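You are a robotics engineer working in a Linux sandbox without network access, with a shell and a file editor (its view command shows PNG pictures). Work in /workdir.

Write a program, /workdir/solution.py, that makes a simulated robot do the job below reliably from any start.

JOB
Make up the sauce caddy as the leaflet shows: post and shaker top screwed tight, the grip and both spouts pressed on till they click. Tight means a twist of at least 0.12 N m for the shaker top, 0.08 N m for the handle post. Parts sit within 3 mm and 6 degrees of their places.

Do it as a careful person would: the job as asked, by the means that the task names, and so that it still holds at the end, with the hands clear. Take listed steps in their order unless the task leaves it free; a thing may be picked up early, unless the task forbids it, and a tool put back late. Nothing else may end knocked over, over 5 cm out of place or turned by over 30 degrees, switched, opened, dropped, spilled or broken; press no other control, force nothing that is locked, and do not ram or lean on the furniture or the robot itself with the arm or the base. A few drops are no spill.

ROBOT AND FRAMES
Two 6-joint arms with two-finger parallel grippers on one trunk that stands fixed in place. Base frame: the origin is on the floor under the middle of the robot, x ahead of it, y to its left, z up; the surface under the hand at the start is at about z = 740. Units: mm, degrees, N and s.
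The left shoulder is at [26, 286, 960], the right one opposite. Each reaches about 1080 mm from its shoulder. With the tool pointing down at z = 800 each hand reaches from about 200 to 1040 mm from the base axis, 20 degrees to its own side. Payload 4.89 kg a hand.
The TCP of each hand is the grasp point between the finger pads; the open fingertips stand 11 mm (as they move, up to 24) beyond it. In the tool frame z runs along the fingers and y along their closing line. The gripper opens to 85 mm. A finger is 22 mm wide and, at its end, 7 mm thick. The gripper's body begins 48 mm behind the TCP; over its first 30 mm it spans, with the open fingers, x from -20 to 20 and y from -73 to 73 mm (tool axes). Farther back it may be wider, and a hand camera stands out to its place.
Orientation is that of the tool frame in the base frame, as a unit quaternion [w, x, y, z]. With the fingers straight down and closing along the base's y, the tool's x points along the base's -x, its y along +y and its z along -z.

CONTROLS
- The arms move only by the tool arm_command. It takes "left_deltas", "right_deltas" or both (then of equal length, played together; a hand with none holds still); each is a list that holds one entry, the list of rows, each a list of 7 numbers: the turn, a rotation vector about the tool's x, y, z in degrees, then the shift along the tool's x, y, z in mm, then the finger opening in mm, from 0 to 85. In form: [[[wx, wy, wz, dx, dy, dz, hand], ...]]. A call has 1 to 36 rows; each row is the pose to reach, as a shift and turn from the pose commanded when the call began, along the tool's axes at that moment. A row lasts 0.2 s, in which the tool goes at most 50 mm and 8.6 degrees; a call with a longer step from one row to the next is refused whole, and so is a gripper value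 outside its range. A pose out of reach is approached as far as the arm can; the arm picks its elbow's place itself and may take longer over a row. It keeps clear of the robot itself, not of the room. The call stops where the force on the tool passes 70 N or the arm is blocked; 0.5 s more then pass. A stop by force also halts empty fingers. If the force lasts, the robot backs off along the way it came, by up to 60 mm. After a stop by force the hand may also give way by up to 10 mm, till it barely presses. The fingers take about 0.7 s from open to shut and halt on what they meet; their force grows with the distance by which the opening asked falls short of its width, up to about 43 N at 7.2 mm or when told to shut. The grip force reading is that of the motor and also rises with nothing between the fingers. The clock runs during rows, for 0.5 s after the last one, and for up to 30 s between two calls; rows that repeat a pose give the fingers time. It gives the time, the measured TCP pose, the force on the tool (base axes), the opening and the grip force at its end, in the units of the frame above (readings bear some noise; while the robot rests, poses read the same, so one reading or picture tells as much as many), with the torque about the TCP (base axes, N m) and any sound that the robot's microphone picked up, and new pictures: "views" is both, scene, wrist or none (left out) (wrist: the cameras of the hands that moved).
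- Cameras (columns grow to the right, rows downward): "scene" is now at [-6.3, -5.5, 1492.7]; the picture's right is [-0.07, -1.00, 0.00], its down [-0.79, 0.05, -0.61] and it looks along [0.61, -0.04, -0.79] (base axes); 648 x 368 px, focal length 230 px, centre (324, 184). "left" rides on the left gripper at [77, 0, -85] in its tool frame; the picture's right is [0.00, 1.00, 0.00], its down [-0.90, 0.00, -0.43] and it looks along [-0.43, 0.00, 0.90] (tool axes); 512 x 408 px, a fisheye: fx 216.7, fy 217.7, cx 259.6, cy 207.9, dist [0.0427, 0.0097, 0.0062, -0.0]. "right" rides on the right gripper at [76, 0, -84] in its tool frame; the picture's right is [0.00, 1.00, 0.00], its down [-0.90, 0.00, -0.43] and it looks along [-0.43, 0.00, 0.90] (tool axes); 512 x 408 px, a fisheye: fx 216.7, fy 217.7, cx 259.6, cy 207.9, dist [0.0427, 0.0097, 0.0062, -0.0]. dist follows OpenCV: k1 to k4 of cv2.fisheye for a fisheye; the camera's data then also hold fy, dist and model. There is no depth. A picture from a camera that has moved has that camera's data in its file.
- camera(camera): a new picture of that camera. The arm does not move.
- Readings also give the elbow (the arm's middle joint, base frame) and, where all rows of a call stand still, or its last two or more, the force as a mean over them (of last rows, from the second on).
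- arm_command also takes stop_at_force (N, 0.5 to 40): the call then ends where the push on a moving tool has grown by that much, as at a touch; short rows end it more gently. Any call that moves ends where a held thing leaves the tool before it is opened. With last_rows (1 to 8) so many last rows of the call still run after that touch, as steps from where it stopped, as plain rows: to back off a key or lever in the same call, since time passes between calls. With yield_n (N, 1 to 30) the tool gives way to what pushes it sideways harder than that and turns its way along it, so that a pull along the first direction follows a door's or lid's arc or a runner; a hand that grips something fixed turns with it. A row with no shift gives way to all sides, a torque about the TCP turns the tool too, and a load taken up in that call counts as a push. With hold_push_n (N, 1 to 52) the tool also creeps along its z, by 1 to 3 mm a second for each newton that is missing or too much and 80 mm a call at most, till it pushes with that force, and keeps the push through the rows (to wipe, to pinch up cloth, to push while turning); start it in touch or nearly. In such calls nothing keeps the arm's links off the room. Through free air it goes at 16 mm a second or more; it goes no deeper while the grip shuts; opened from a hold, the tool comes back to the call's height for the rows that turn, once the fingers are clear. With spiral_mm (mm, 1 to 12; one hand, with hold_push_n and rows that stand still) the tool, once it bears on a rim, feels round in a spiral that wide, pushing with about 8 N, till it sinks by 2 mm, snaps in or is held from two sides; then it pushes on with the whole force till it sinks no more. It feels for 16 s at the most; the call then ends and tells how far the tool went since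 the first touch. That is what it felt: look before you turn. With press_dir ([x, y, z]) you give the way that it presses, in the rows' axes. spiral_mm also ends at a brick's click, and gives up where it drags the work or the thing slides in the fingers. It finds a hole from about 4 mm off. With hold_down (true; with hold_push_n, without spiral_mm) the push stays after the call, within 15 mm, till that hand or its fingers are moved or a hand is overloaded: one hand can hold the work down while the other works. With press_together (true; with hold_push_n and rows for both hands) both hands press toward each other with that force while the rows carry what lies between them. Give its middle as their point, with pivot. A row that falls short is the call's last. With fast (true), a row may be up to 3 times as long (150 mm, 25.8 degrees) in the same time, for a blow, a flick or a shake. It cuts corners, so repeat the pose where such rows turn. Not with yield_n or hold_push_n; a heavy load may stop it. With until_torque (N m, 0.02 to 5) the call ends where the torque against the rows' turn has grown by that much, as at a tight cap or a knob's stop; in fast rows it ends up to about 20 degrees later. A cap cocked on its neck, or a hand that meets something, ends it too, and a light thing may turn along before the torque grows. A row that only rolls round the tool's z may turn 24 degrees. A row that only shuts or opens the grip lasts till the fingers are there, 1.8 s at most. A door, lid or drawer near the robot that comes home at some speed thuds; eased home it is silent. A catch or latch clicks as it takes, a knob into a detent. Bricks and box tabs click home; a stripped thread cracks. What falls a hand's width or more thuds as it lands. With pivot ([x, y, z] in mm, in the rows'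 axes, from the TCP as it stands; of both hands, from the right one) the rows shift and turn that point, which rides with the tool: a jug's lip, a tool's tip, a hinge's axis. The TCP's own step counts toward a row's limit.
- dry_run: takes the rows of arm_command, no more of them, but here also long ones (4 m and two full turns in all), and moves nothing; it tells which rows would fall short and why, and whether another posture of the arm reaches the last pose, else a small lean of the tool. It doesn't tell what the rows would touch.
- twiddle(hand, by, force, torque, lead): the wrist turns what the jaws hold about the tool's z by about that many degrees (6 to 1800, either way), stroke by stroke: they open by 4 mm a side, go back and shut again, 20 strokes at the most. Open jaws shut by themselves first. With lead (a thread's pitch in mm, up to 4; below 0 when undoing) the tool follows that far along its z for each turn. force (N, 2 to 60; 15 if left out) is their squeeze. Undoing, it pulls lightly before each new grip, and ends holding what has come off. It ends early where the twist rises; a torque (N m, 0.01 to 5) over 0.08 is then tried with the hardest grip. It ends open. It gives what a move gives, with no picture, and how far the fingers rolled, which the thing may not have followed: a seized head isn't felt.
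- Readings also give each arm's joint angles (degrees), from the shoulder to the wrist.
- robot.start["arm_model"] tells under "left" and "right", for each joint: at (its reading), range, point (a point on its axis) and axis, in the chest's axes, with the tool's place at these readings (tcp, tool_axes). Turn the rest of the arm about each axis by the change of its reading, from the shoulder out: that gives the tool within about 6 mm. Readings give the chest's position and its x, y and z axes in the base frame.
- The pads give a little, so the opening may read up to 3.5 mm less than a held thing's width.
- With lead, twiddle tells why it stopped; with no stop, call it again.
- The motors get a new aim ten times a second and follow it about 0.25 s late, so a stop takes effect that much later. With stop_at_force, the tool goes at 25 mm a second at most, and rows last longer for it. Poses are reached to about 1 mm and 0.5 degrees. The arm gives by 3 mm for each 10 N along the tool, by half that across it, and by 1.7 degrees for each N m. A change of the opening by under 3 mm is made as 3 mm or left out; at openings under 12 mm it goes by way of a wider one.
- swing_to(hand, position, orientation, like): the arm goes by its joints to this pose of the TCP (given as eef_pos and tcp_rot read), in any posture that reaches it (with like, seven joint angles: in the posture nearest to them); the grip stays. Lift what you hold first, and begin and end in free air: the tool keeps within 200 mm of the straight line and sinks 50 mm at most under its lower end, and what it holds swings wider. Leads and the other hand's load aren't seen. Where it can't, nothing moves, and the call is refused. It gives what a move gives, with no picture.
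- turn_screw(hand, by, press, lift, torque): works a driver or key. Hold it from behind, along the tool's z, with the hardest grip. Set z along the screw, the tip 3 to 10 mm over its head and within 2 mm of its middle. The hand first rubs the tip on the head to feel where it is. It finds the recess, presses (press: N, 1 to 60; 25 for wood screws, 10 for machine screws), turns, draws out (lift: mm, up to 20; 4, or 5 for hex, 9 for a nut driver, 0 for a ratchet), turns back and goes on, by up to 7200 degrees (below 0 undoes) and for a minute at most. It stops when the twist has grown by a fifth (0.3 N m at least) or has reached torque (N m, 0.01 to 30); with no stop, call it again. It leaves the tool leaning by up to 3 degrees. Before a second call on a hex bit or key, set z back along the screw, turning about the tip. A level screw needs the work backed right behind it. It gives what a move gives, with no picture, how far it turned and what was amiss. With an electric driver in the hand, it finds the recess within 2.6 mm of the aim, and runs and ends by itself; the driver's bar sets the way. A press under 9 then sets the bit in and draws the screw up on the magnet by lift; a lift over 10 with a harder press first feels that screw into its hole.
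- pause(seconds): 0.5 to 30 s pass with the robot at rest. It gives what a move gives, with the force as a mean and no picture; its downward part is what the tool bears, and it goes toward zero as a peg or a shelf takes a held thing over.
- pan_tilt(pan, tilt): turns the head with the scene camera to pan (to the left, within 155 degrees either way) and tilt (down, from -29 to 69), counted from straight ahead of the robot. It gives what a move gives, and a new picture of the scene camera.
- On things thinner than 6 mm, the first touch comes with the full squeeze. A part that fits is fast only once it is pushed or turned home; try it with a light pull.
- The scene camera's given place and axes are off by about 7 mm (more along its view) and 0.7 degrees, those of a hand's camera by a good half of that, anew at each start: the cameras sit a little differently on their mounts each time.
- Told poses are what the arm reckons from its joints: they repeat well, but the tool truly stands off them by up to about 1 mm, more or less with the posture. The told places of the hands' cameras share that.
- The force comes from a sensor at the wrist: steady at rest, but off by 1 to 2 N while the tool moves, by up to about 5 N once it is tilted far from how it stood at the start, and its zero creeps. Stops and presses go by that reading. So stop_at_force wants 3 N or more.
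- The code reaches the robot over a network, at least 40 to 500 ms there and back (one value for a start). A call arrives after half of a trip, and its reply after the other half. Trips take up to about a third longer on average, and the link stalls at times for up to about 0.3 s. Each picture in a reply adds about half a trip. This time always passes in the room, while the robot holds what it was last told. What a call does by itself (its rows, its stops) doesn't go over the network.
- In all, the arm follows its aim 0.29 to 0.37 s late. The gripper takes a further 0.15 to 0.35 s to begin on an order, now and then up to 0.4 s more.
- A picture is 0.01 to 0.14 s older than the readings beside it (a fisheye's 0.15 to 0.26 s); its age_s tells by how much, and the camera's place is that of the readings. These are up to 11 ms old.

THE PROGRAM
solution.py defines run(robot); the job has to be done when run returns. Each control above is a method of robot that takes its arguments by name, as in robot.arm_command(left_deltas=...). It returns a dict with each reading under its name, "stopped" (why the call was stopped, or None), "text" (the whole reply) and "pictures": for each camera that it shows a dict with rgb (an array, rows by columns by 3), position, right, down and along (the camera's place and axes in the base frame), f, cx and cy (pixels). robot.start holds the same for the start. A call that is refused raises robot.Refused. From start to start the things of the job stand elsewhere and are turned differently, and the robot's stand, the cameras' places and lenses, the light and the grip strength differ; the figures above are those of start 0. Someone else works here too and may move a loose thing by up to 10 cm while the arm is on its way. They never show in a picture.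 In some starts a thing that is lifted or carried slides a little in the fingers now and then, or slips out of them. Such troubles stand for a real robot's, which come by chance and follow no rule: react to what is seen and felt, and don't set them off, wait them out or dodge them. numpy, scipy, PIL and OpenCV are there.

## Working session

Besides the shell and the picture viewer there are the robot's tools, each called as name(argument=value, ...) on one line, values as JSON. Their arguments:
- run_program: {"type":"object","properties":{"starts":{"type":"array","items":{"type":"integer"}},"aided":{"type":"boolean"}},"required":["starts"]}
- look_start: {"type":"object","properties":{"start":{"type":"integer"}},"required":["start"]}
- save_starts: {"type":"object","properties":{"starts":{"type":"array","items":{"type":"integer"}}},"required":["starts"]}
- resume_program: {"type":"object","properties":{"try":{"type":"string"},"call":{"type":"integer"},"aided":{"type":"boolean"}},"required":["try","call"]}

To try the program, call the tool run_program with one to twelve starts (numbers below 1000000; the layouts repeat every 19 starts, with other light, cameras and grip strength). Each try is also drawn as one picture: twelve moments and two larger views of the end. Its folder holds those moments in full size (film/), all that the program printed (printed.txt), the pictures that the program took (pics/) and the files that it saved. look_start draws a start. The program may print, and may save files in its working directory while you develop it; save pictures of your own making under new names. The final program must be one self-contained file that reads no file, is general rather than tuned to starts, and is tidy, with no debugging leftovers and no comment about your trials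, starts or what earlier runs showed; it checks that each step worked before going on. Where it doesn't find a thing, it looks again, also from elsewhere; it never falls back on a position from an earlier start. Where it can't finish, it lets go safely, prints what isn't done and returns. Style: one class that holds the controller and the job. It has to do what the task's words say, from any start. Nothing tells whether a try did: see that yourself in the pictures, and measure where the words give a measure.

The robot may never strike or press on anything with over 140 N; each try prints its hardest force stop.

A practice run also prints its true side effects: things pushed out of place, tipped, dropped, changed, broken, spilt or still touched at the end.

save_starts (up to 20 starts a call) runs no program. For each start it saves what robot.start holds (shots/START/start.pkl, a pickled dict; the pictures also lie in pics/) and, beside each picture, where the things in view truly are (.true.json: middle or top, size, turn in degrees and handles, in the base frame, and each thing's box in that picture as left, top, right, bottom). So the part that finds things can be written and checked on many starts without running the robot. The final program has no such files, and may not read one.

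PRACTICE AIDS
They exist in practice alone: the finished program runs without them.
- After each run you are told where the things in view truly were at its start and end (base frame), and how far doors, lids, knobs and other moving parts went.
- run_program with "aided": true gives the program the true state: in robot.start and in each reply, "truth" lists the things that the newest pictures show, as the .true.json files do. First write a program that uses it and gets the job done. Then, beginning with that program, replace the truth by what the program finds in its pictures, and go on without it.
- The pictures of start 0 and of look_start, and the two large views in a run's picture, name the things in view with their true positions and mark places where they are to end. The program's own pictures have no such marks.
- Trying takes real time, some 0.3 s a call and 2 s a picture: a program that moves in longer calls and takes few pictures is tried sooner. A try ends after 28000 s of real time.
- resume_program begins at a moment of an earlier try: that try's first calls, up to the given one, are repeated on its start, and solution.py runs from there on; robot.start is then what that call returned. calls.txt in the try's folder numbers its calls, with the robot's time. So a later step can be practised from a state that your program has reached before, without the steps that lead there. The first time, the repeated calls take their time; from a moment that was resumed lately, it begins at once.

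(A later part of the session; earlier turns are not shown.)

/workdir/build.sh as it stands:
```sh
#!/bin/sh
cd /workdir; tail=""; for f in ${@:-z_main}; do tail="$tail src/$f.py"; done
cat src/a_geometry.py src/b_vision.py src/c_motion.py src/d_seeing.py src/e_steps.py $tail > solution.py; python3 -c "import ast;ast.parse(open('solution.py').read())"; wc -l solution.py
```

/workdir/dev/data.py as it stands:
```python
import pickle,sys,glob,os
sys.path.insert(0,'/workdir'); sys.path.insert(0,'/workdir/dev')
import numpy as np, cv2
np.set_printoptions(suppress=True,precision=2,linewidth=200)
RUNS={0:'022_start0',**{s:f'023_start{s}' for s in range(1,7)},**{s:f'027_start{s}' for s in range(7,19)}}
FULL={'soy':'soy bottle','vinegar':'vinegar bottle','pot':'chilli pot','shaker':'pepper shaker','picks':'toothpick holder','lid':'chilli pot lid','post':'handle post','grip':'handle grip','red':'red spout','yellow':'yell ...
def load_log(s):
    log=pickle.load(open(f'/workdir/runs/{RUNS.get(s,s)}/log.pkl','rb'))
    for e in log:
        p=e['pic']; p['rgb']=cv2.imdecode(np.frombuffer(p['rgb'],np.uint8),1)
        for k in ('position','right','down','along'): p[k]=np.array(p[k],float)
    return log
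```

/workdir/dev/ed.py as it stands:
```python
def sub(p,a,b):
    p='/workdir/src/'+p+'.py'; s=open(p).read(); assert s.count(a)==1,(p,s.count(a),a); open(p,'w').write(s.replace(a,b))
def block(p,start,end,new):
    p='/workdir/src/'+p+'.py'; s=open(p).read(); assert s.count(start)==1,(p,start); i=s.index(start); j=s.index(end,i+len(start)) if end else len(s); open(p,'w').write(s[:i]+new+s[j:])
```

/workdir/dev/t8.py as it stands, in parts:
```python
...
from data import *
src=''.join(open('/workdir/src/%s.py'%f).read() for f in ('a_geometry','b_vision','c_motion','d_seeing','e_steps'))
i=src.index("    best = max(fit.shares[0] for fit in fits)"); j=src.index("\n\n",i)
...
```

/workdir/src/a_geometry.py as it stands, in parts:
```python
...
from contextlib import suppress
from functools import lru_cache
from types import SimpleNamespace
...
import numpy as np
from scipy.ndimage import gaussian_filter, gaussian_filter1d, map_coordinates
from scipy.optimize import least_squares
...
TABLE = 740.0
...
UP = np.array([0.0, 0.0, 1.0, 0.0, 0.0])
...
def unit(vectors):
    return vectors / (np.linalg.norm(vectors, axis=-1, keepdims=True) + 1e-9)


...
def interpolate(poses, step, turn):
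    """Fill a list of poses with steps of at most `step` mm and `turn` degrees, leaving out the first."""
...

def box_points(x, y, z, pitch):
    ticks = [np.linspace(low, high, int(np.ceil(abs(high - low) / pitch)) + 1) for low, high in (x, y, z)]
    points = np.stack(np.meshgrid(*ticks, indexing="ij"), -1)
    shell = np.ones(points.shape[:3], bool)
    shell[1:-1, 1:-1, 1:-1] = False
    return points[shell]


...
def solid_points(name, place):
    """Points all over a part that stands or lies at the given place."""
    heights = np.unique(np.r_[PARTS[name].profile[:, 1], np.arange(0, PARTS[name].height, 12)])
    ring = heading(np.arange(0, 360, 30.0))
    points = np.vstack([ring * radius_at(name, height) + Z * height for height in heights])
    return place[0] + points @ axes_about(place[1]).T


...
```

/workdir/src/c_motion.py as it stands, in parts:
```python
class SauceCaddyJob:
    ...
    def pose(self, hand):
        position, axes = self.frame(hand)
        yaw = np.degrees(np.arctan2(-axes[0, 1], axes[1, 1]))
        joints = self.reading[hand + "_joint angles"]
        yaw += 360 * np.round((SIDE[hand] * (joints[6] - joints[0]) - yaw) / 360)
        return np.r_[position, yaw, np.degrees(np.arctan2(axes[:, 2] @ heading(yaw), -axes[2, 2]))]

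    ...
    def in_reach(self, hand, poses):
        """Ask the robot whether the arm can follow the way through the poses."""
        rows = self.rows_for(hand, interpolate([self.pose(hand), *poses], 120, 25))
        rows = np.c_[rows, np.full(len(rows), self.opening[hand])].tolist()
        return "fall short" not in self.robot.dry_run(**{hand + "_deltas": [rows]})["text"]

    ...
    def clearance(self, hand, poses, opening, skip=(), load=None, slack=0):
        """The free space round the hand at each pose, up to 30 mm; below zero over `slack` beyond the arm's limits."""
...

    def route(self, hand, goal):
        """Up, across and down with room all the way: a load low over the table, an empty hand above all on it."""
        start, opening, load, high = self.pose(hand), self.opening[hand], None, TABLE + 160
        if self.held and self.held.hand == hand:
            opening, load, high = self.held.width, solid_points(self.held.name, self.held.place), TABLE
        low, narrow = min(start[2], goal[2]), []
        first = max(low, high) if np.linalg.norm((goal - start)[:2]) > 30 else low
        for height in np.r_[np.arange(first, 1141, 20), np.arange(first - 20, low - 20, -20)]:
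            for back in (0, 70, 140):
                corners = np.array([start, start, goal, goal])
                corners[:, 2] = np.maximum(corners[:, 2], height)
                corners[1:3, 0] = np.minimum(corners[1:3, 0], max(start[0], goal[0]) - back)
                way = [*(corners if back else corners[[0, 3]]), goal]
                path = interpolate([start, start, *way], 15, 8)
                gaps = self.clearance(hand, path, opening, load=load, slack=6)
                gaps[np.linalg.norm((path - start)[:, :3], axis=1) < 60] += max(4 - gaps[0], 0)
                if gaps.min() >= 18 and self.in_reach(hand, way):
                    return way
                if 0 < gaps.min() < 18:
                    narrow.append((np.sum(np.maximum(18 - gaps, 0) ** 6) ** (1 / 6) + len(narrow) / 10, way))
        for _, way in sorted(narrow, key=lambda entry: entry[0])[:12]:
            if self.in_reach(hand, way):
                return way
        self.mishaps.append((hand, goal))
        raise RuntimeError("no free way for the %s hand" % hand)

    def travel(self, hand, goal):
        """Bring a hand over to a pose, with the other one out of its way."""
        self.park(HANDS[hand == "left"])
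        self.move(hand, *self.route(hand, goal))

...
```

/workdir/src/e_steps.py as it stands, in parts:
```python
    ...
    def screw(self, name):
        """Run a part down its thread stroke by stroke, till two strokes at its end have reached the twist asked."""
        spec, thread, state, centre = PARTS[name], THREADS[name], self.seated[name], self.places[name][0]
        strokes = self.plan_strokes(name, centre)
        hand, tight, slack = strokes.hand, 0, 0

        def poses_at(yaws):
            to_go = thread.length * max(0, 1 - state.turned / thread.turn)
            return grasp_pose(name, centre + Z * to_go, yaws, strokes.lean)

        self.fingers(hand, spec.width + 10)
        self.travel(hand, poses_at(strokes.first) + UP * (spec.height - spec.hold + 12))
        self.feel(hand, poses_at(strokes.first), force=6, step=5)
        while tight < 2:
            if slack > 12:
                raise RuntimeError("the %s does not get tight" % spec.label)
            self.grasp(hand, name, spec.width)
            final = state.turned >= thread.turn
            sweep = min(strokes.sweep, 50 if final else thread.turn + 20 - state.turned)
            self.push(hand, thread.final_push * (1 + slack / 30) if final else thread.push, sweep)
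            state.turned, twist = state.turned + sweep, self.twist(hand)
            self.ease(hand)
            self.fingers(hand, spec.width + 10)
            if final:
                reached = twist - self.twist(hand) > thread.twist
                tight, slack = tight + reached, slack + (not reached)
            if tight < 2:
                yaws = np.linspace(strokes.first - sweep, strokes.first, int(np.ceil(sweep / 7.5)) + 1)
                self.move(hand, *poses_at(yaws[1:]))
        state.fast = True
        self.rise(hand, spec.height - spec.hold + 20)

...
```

```bash
cd /workdir/dev; cat > /tmp/e.py <<'EOF'
from ed import *
block('c_motion','    def route(self, hand, goal):','    def travel(self','''    def low_ways(self, start, goal, gaps_at):
        """Ways that keep a load as low as there is room for; first those on which a fall would do the least harm."""
        near, _, right, left = self.table
        heights, ways = np.arange(min(start[2], goal[2]), 1141, 25), []
        aside = np.r_[unit(np.cross(Z, (goal - start)[:3])), 0, 0]
        for swerve in (0, 60, -60, 130, -130):
            way = interpolate([start, start, (start + goal) / 2 + swerve * aside, goal], 30, 16) * (1 - UP)
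            gaps = np.array([gaps_at(way + UP * height) for height in heights])
            lowest = maximum_filter1d(heights[np.argmax(gaps >= np.minimum(gaps.max(0) - 2, 20), 0)], 3)
            lowest[[0, -1]] = np.maximum(lowest[[0, -1]], [start[2], goal[2]])
            way[:, 2] = np.minimum(np.maximum.accumulate(lowest), np.maximum.accumulate(lowest[::-1])[::-1])
            x, y, z = interpolate([start, *way, goal], 10, 4)[:, :3].T
            to_edge = np.min([x - near, y - right, left - y], 0)
            ways.append((np.sum((z - heights[0] + 40) * np.interp(to_edge, [0, 150], [4, 1])), [*way, goal]))
        return [way for _, way in sorted(ways, key=lambda entry: entry[0])]

    def route(self, hand, goal):
        """A way with room all along it, or else the least narrow one."""
        start, opening, load, narrow = self.pose(hand), self.opening[hand], None, []
        if self.held and self.held.hand == hand:
            opening, load = self.held.width, solid_points(self.held.name, self.held.place)
        gaps_at = partial(self.clearance, hand, opening=opening, load=load, slack=6)
        for way in ([] if load is None else self.low_ways(start, goal, gaps_at)) + high_ways(start, goal):
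            path = interpolate([start, start, *way], 15, 8)
            gaps = gaps_at(path)
            gaps[np.linalg.norm((path - start)[:, :3], axis=1) < 60] += max(4 - gaps[0], 0)
            if gaps.min() >= 18 and self.in_reach(hand, way):
                return way
            if 0 < gaps.min() < 18:
                narrow.append((np.sum(np.maximum(18 - gaps, 0) ** 6) ** (1 / 6) + len(narrow) / 10, way))
        for _, way in sorted(narrow, key=lambda entry: entry[0])[:12]:
            if self.in_reach(hand, way):
                return way
        self.mishaps.append((hand, goal))
        raise RuntimeError("no free way for the %s hand" % hand)

''')
sub('a_geometry','''def box_points(x, y, z, pitch):''','''def high_ways(start, goal):
    """Ways up, across and down, if need be drawn towards the robot; first those just above the parts on the table."""
    low, ways = min(start[2], goal[2]), []
    first = max(low, TABLE + 160) if np.linalg.norm((goal - start)[:2]) > 30 else low
    for height in np.r_[np.arange(first, 1141, 20), np.arange(first - 20, low - 20, -20)]:
        for back in (0, 70, 140):
            corners = np.array([start, start, goal, goal])
            corners[:, 2] = np.maximum(corners[:, 2], height)
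            corners[1:3, 0] = np.minimum(corners[1:3, 0], max(start[0], goal[0]) - back)
            ways.append([*(corners if back else corners[[0, 3]]), goal])
    return ways


def box_points(x, y, z, pitch):''')
sub('a_geometry','from functools import lru_cache','from functools import lru_cache, partial')
sub('a_geometry','gaussian_filter1d, map_coordinates','gaussian_filter1d, map_coordinates, maximum_filter1d')
sub('c_motion','''        rows = np.c_[rows, np.full(len(rows), self.opening[hand])].tolist()
''','''        rows = np.c_[rows, np.full(len(rows), self.opening[hand])][::-(len(rows) // 37 + 1)][::-1].tolist()
''')
EOF
cp -r ../src /tmp/src_037; cp -r ../src src_037_backup; PYTHONPATH=. python3 /tmp/e.py
cat > t9.py <<'EOF'
import sys,time
from multiprocessing import Pool
from data import *
def build(d):
    g={}; exec(''.join(open(d+'/%s.py'%f).read() for f in ('a_geometry','b_vision','c_motion','d_seeing','e_steps')),g); return g
OLD,NEW=build('/workdir/dev/src_037_backup'),build('/workdir/src')
def one(run):
    log=pickle.load(open(f'/workdir/runs/{run}/log.pkl','rb')); out=[]
    for p,e in zip(log,log[1:]):
        if not(e['tag'].startswith('aim') and p['tag'].startswith('fetch')): continue
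        n=e['tag'].split()[1]; h=e['hand']; res=[]
        for G in (OLD,NEW):
            class R: start=dict(e['reading']); Refused=KeyError
            j=G['SauceCaddyJob'](R()); j.table,j.leaflet,j.caddy=e['room']; j.places=dict(e['places'])
            goal=j.pose(h); j.reading=p['reading']; yaw=j.pose(h)[3]; lean=goal[4]; o=p['places'][n][0]; spec=G['PARTS'][n]
            for turn in (90,-90,70,-70,50,-50,0):
                if j.clearance(h,G['grasp_pose'](n,o,yaw+np.linspace(0,turn,13),lean),spec.width+12).min()>5: break
            start=G['grasp_pose'](n,o,yaw+turn,lean)+G['UP']*22
            j.pose=lambda hand:start.copy(); j.in_reach=lambda *a:True
            j.held=G['SimpleNamespace'](hand=h,name=n,place=e['held'][1],width=spec.width)
            t=time.process_time(); way=j.route(h,goal); t=time.process_time()-t
            path=G['interpolate']([start,start,*way],10,2); fall=path[:,2]-start[2]+22
            gaps=j.clearance(h,path,spec.width,load=G['solid_points'](n,j.held.place),slack=6)
            edge=np.min([path[:,0]-j.table[0],path[:,1]-j.table[2],j.table[3]-path[:,1]],0)
            mid=(np.linalg.norm((path-start)[:,:2],axis=1)>15)&(np.linalg.norm((path-goal)[:,:2],axis=1)>15)
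            res.append((fall.mean(),fall.max(),np.sum(fall>90),np.sum((fall>60)&(edge<80)),len(G['interpolate']([start,*way],45,8)),gaps[mid].min() if mid.any() else 30,t))
        out.append((run,n,res))
    return out
if __name__=='__main__':
    runs=sorted(os.path.basename(p) for g in sys.argv[1:] for p in glob.glob('/workdir/runs/'+g) if os.path.exists(p+'/log.pkl'))
    with Pool(2) as p: R=sum(p.map(one,runs,1),[])
    np.set_printoptions(precision=1)
    print('mean fall, max fall, steps>90, steps high near edge, rows, min gap, cpu')
    for n in list(NEW['PARTS'])+[None]:
        a=np.array([r[2] for r in R if n in(None,r[1])]); print(n,a[:,0].mean(0),a[:,1].mean(0))
    for r in R:
        o,w=r[2]
        if w[5]<min(o[5]-3,10) or w[1]>o[1]+45: print(r[0],r[1],np.array(o),np.array(w))
EOF
OMP_NUM_THREADS=1 timeout 570 python3 t9.py '037*'
```

```text
mean fall, max fall, steps>90, steps high near edge, rows, min gap, cpu
post [39.7 47.9  0.   0.  15.8 23.   0. ] [41.5 55.3  0.   0.  17.8 22.4  0.1]
grip [125.2 200.8  40.8  10.   17.1  23.7   0.1] [108.  200.8  29.2   1.1  20.2  21.    0.3]
soy [ 98.7 113.7  30.2   3.8  18.2  24.5   0.5] [ 75.6 119.4  20.    1.5  22.6  22.    0.8]
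vinegar [63.8 73.7 12.6  0.8 18.2 20.5  0.2] [56.2 78.2  4.4  2.4 19.3 21.7  0.3]
red [131.9 165.6  50.    5.3  17.7  22.6   0.7] [114.6 194.9  35.2   0.7  20.6  22.9   1. ]
yellow [128.7 161.5  57.2  13.9  19.8  21.7   0.7] [117.  184.5  39.5   4.3  20.5  23.5   1. ]
pot [78.1 89.5 31.7 10.6 24.2 18.   1. ] [ 80.9 147.   42.1   0.   24.4  22.1   1.4]
shaker [77.6 88.  24.7  0.  24.8 19.9  1.1] [ 92.3 176.5  56.8   0.   26.7  23.5   1.5]
picks [52.9 66.1  2.8  0.5 14.3 21.4  0.6] [55.3 90.2  8.7  1.5 14.5 21.7  0.9]
top [ 81.3 116.3  27.8   1.4  18.7  20.4   0.8] [110.5 203.8  41.3   0.   21.1  23.4   1.2]
lid [ 80.  105.1  20.9   6.6  17.5  21.2   1.2] [ 82.  133.4  31.5   0.   17.6  22.2   1.7]
None [ 87.6 112.4  27.4   4.9  18.7  21.6   0.6] [ 84.9 143.8  27.8   1.1  20.5  22.4   0.9]
037_start37 yellow [109.2 152.6  41.    0.   19.   24.8   1. ] [155.6 222.   50.    0.   17.   22.5   1.4]
037_start37 pot [38.5 54.2  0.   0.  22.  17.   0.9] [ 73.4 147.   25.    0.   24.   21.8   1.2]
037_start37 shaker [47.7 55.5  0.   0.  25.  13.3  0.9] [ 86.7 172.   42.    0.   28.   21.5   1.3]
037_start37 top [ 72.6 108.1  13.    0.   11.   25.    0.8] [136.  222.   37.    0.   13.   30.    1.1]
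037_start38 red [ 87.4 143.6  38.    0.   22.   22.6   0.9] [113.4 222.   42.    0.   27.   20.1   1.3]
037_start38 pot [39.5 54.3  0.   0.  20.  20.6  0.8] [ 83.9 147.   33.    0.   20.   22.1   1. ]
037_start38 shaker [78.9 82.   0.   0.  23.  19.5  1. ] [ 90.  172.   46.    0.   24.   25.3   1.4]
037_start38 top [ 64.7 107.4  22.    0.   23.   20.7   1.1] [108.4 222.   53.    0.   25.   21.3   1.5]
037_start39 red [144.6 162.   55.   26.   17.   19.7   0.4] [119.1 222.   38.    0.   22.   21.7   0.3]
037_start39 shaker [78.9 82.   0.   0.  23.  20.   1.1] [ 82.7 172.   53.    0.   28.   22.    1.5]
037_start39 top [ 72.3 107.5  13.    0.   11.   21.7   0.8] [138.  222.   34.    0.   13.   30.    1.1]
037_start40 pot [38.5 54.3  0.   0.  26.  17.6  1. ] [ 90.5 147.   43.    0.   24.   20.4   1.3]
037_start40 shaker [40.3 54.9  0.   0.  11.  19.8  0.9] [109.2 172.   32.    0.   12.   26.1   1.2]
037_start40 top [ 68.1 107.7  23.    0.   22.   22.4   1. ] [100.5 222.   46.    0.   25.   22.2   1.4]
037_start41 red [145.2 162.   57.    0.   17.   14.6   0.8] [131.2 222.   38.    0.   19.   18.9   1.2]
037_start41 yellow [144.5 162.   54.    0.   17.   15.    0.8] [152.9 222.   53.    0.   16.   24.3   1.2]
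037_start41 pot [47.7 54.5  0.   0.  17.  18.8  0.9] [ 73.4 147.   21.    0.   20.   22.    1.1]
037_start41 shaker [79.  82.   0.   0.  23.  20.3  1.1] [ 84.8 172.   42.    0.   28.   29.3   1.5]
037_start42 red [ 99.7 142.6  59.   20.   26.   24.9   1.2] [129.1 222.   53.    0.   35.   30.    1.7]
037_start42 shaker [40.  55.4  0.   0.  22.  22.2  1. ] [ 96.2 172.   60.    0.   24.   21.7   1.3]
037_start42 picks [47.5 53.6  0.   0.  21.  24.1  0.1] [112.6 147.   52.    0.   20.   23.7   0.2]
037_start42 top [ 70.6 108.5  17.    8.   15.   25.2   1. ] [116.6 222.   45.    0.   17.   20.6   1.4]
037_start43 pot [78.9 82.   0.  12.  22.  19.4  1. ] [ 71.  147.   21.    0.   24.   21.8   1.2]
037_start43 shaker [38.2 53.7  0.   0.  14.  21.9  1. ] [ 77.3 172.   24.    0.   16.   22.3   1.3]
037_start43 lid [57.  86.2  0.   0.  22.  22.1  1.2] [ 89.1 147.   40.    0.   18.   22.6   1.7]
037_start45 pot [79.8 82.   0.  26.  33.  13.3  1.4] [ 92.2 147.   97.    0.   32.   22.6   1.9]
037_start45 shaker [79.8 82.   0.   0.  32.  19.8  1.2] [101.9 172.  137.    0.   37.   22.    1.7]
037_start45 top [ 85.9 107.8  18.    0.   12.   12.9   0.8] [138.7 222.   42.    0.   15.   23.5   1.2]
037_start46 top [ 83.9 108.   57.    7.   38.   15.7   1.5] [ 73.  222.   58.    0.   41.   22.4   2.1]
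037_start47 pot [38.2 55.2  0.   0.  25.  14.4  0.8] [ 68.2 147.   21.    0.   20.   21.6   1.1]
037_start47 shaker [37.9 55.9  0.   0.  25.  17.4  1. ] [ 73.3 172.   42.    0.   28.   21.4   1.4]
037_start47 top [ 72.7 108.1  13.    0.   11.   23.3   0.9] [122.7 222.   35.    0.   15.   21.6   1.3]
```

```bash
cd /workdir/dev; cat > /tmp/e.py <<'EOF'
from ed import *
sub('c_motion','''        aside = np.r_[unit(np.cross(Z, (goal - start)[:3])), 0, 0]
''','''        aside, ends = np.r_[unit(np.cross(Z, (goal - start)[:3])), 0, 0], np.array([start, goal])
''')
sub('c_motion','''            lowest = maximum_filter1d(heights[np.argmax(gaps >= np.minimum(gaps.max(0) - 2, 20), 0)], 3)
''','''            near_ends = np.maximum(gaps_at(ends) - 1, 5) + np.linalg.norm(way[:, None, :2] - ends[:, :2], axis=2) / 20
            enough = np.minimum(np.minimum(gaps.max(0) - 2, 20), near_ends.min(1))
            lowest = maximum_filter1d(heights[np.argmax(gaps >= enough, 0)], 3)
''')
EOF
PYTHONPATH=. python3 /tmp/e.py; OMP_NUM_THREADS=1 timeout 570 python3 t9.py '037*'
```

```text
mean fall, max fall, steps>90, steps high near edge, rows, min gap, cpu
post [39.7 47.9  0.   0.  15.8 23.   0. ] [40.  55.3  0.   0.  18.4 21.6  0.1]
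grip [125.2 200.8  40.8  10.   17.1  23.7   0.1] [108.8 200.8  29.5   0.3  20.4  20.9   0.3]
soy [ 98.7 113.7  30.2   3.8  18.2  24.5   0.5] [ 81.1 127.4  23.2   1.5  21.8  20.8   0.7]
vinegar [63.8 73.7 12.6  0.8 18.2 20.5  0.2] [56.1 78.2  4.4  2.4 19.3 21.7  0.3]
red [131.9 165.6  50.    5.3  17.7  22.6   0.7] [118.  192.8  37.3   0.4  20.2  20.5   0.9]
yellow [128.7 161.5  57.2  13.9  19.8  21.7   0.7] [115.1 182.8  40.    4.3  20.1  20.9   1. ]
pot [78.1 89.5 31.7 10.6 24.2 18.   1. ] [58.4 77.7 21.5  0.  22.3 18.2  1.3]
shaker [77.6 88.  24.7  0.  24.8 19.9  1. ] [65.9 97.6 28.5  0.1 25.3 21.7  1.4]
picks [52.9 66.1  2.8  0.5 14.3 21.4  0.6] [61.5 94.7 10.7  1.5 14.9 21.3  0.9]
top [ 81.3 116.3  27.8   1.4  18.7  20.4   0.8] [ 75.9 122.1  27.1   0.   18.5  16.5   1.1]
lid [ 80.  105.1  20.9   6.6  17.5  21.2   1.1] [ 79.  133.4  29.    0.   17.8  19.5   1.6]
None [ 87.6 112.4  27.4   4.9  18.7  21.6   0.6] [ 78.6 124.6  22.8   1.   19.9  20.4   0.9]
037_start37 yellow [109.2 152.6  41.    0.   19.   24.8   1. ] [137.4 222.   55.    0.   20.   22.8   1.4]
037_start37 lid [57.6 88.6  0.   0.  17.  14.5  1.2] [ 93.  147.   37.    0.   17.   16.7   1.7]
037_start39 red [144.6 162.   55.   26.   17.   19.7   0.3] [119.1 222.   38.    0.   22.   21.7   0.3]
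037_start41 red [145.2 162.   57.    0.   17.   14.6   0.8] [131.2 222.   38.    0.   19.   18.9   1.1]
037_start42 soy [49.4 56.6  0.   0.  22.  17.1  0.6] [122.6 222.   52.    0.   31.   22.1   1. ]
037_start42 red [ 99.7 142.6  59.   20.   26.   24.9   1.2] [118.6 222.   51.    0.   35.   22.3   1.7]
037_start42 picks [47.5 53.6  0.   0.  21.  24.1  0.1] [112.6 147.   52.    0.   20.   23.7   0.2]
037_start42 lid [57.1 85.4  0.   0.  17.  23.8  1.2] [ 83.5 147.   35.    0.   18.   17.7   1.8]
037_start44 red [ 92.8 142.4  19.    0.   11.   24.4   0.4] [161.3 222.   50.    5.   18.   20.1   0.7]
037_start44 yellow [147.7 162.   67.    0.   20.   15.    0.7] [156.3 222.   69.    0.   20.   14.5   1. ]
```

```bash
cd /workdir/dev; cat > /tmp/e.py <<'EOF'
from ed import *
block('c_motion','    def low_ways(self, start, goal, gaps_at):','    def route(self','''    def fall_risk(self, way):
        """How much harm a load could come to on a way: it counts how long, how high and how near an edge it runs."""
        near, _, right, left = self.table
        x, y, z = interpolate(way, 10, 4)[:, :3].T
        to_edge = np.min([x - near, y - right, left - y], 0)
        return np.sum((z - min(way[0][2], way[-1][2]) + 40) * np.interp(to_edge, [0, 150], [4, 1]))

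''')
sub('c_motion','''        for way in ([] if load is None else self.low_ways(start, goal, gaps_at)) + high_ways(start, goal):
''','''        ways = high_ways(start, goal)
        if load is not None:
            ways = sorted(ways + low_ways(start, goal, gaps_at), key=lambda way: self.fall_risk([start, *way]))
        for way in ways:
''')
sub('a_geometry','''def box_points(x, y, z, pitch):''','''def low_ways(start, goal, gaps_at):
    """Ways, straight or swerving, that rise only where the gap round the hand asks for it."""
    heights, ends, ways = np.arange(min(start[2], goal[2]), 1141, 20), np.array([start, goal]), []
    aside, end_gaps = np.r_[unit(np.cross(Z, (goal - start)[:3])), 0, 0], np.maximum(gaps_at(ends) - 1, 5)
    for swerve in (0, 60, -60, 130, -130):
        way = interpolate([start, start, (start + goal) / 2 + swerve * aside, goal], 30, 16) * (1 - UP)
        gaps = np.array([gaps_at(way + UP * height) for height in heights])
        near_ends = end_gaps + np.linalg.norm(way[:, None, :2] - ends[:, :2], axis=2) / 20
        enough = np.minimum(np.minimum(gaps.max(0) - 2, 20), near_ends.min(1))
        lowest = maximum_filter1d(heights[np.argmax(gaps >= enough, 0)], 3)
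        lowest[[0, -1]] = np.maximum(lowest[[0, -1]], ends[:, 2])
        way[:, 2] = np.minimum(np.maximum.accumulate(lowest), np.maximum.accumulate(lowest[::-1])[::-1])
        ways.append([*way, goal])
    return ways


def box_points(x, y, z, pitch):''')
EOF
PYTHONPATH=. python3 /tmp/e.py; OMP_NUM_THREADS=1 timeout 570 python3 t9.py '037*' '032*'
```

```text
mean fall, max fall, steps>90, steps high near edge, rows, min gap, cpu
post [37.2 45.1  0.   0.  16.2 22.6  0. ] [36.9 49.5  0.   0.  17.  22.2  0.1]
grip [124.7 201.   39.7   8.9  17.   23.2   0.1] [109.6 202.   30.6   0.7  20.5  22.4   0.3]
soy [ 99.4 114.7  29.9   3.1  18.2  25.    0.4] [ 71.5 109.7  16.    0.8  21.2  21.3   0.6]
vinegar [64.5 74.1 12.6  0.8 17.  20.5  0.2] [49.8 65.8  2.5  0.4 18.3 21.2  0.3]
red [132.2 165.5  48.    8.3  17.2  21.6   0.5] [104.5 173.8  33.5   1.3  19.   20.1   0.8]
yellow [130.9 163.9  58.9  16.4  20.   21.3   0.6] [101.5 168.8  36.6   4.4  21.5  20.7   0.9]
pot [75.5 88.8 27.8  8.8 22.9 17.9  0.8] [64.5 82.9 16.4  0.7 20.  19.6  1.1]
shaker [79.9 91.1 25.9  3.7 21.  19.8  0.8] [ 68.4 103.6  17.    0.   21.6  19.8   1.2]
picks [57.9 71.1  6.9  0.2 14.8 21.6  0.6] [47.4 73.8  3.8  1.3 15.  20.7  0.9]
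top [ 83.4 115.3  29.2   3.7  17.1  19.9   0.7] [ 73.9 119.7  21.7   0.1  16.8  17.    1.1]
lid [ 84.4 111.1  20.8   8.4  17.   20.7   1. ] [ 78.5 129.4  27.5   0.   17.4  19.3   1.4]
None [ 88.4 113.2  27.3   5.7  18.   21.3   0.5] [ 73.4 116.5  18.7   0.9  18.9  20.4   0.8]
032_start15 pot [147.5 162.  106.    0.   31.   21.7   1.1] [129.6 222.   62.    0.   24.   19.3   1.4]
032_start15 top [113.7 122.   62.   34.   18.   14.5   1.1] [125.6 202.   41.    0.   17.   11.5   1.5]
032_start16 picks [41.2 55.5  0.   0.  13.  19.2  0.9] [ 53.6 102.    9.    0.   15.   18.9   1.2]
032_start17 shaker [144.3 162.   85.    0.   25.   21.1   1.2] [107.8 222.   41.    0.   25.   22.1   1.9]
032_start17 top [149.2 162.   90.   18.   26.   12.4   1.3] [ 95.3 222.   43.    0.   25.   10.9   1.9]
032_start18 picks [40.7 54.6  0.   0.  13.  22.9  0.9] [ 59.5 102.   12.    0.   15.   18.8   1.3]
032_start20 red [144.7 162.   56.   26.   17.   19.8   0.3] [118.7 222.   39.    0.   23.   22.3   0.4]
032_start21 pot [39.4 56.4  0.   0.  25.  17.9  0.8] [ 83.3 102.   33.    0.   18.   18.6   1.1]
032_start22 top [ 63.1 107.5  18.    0.   15.   20.9   0.8] [ 67.9 107.5  12.    0.   12.    9.7   1.1]
032_start8 shaker [114.5 122.   97.   69.   28.   16.    0.8] [131.2 222.   57.    0.   29.   21.1   1.1]
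037_start37 lid [57.6 88.6  0.   0.  17.  14.5  1. ] [ 91.7 142.   37.    0.   17.   16.7   1.4]
037_start39 red [144.6 162.   55.   26.   17.   19.7   0.3] [117.9 222.   38.    0.   23.   21.7   0.4]
037_start40 pot [38.5 54.3  0.   0.  26.  17.6  0.8] [ 82.2 102.   37.    0.   22.   17.4   1.1]
037_start41 red [145.2 162.   57.    0.   17.   14.6   0.7] [126.7 222.   37.    0.   20.   18.9   1. ]
037_start42 red [ 99.7 142.6  59.   20.   26.   24.9   1. ] [117.3 222.   49.    0.   35.   22.3   1.4]
037_start42 lid [57.1 85.4  0.   0.  17.  23.8  1.1] [ 81.4 142.   34.    0.   19.   17.7   1.6]
037_start47 shaker [37.9 55.9  0.   0.  25.  17.4  0.8] [ 54.7 102.   17.    0.   26.   19.4   1.2]
```

```bash
cd /workdir/dev; cat > /tmp/e.py <<'EOF'
from ed import *
sub('e_steps','till two strokes at its end have reached the twist asked."""','till three ever firmer strokes reach the twist asked."""')
sub('e_steps','''        while tight < 2:
''','''        while tight < 3:
''')
sub('e_steps','''            if tight < 2:
''','''            if tight < 3:
''')
sub('e_steps','thread.final_push * (1 + slack / 30) if final','thread.final_push * (1 + tight / 8 + slack / 30) if final')
EOF
PYTHONPATH=. python3 /tmp/e.py; cd ..; awk 'length>120 {print FILENAME":"FNR": "length": "$0}' src/[a-e]_*.py; ./build.sh x_dev
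```

```text
1550 solution.py
```

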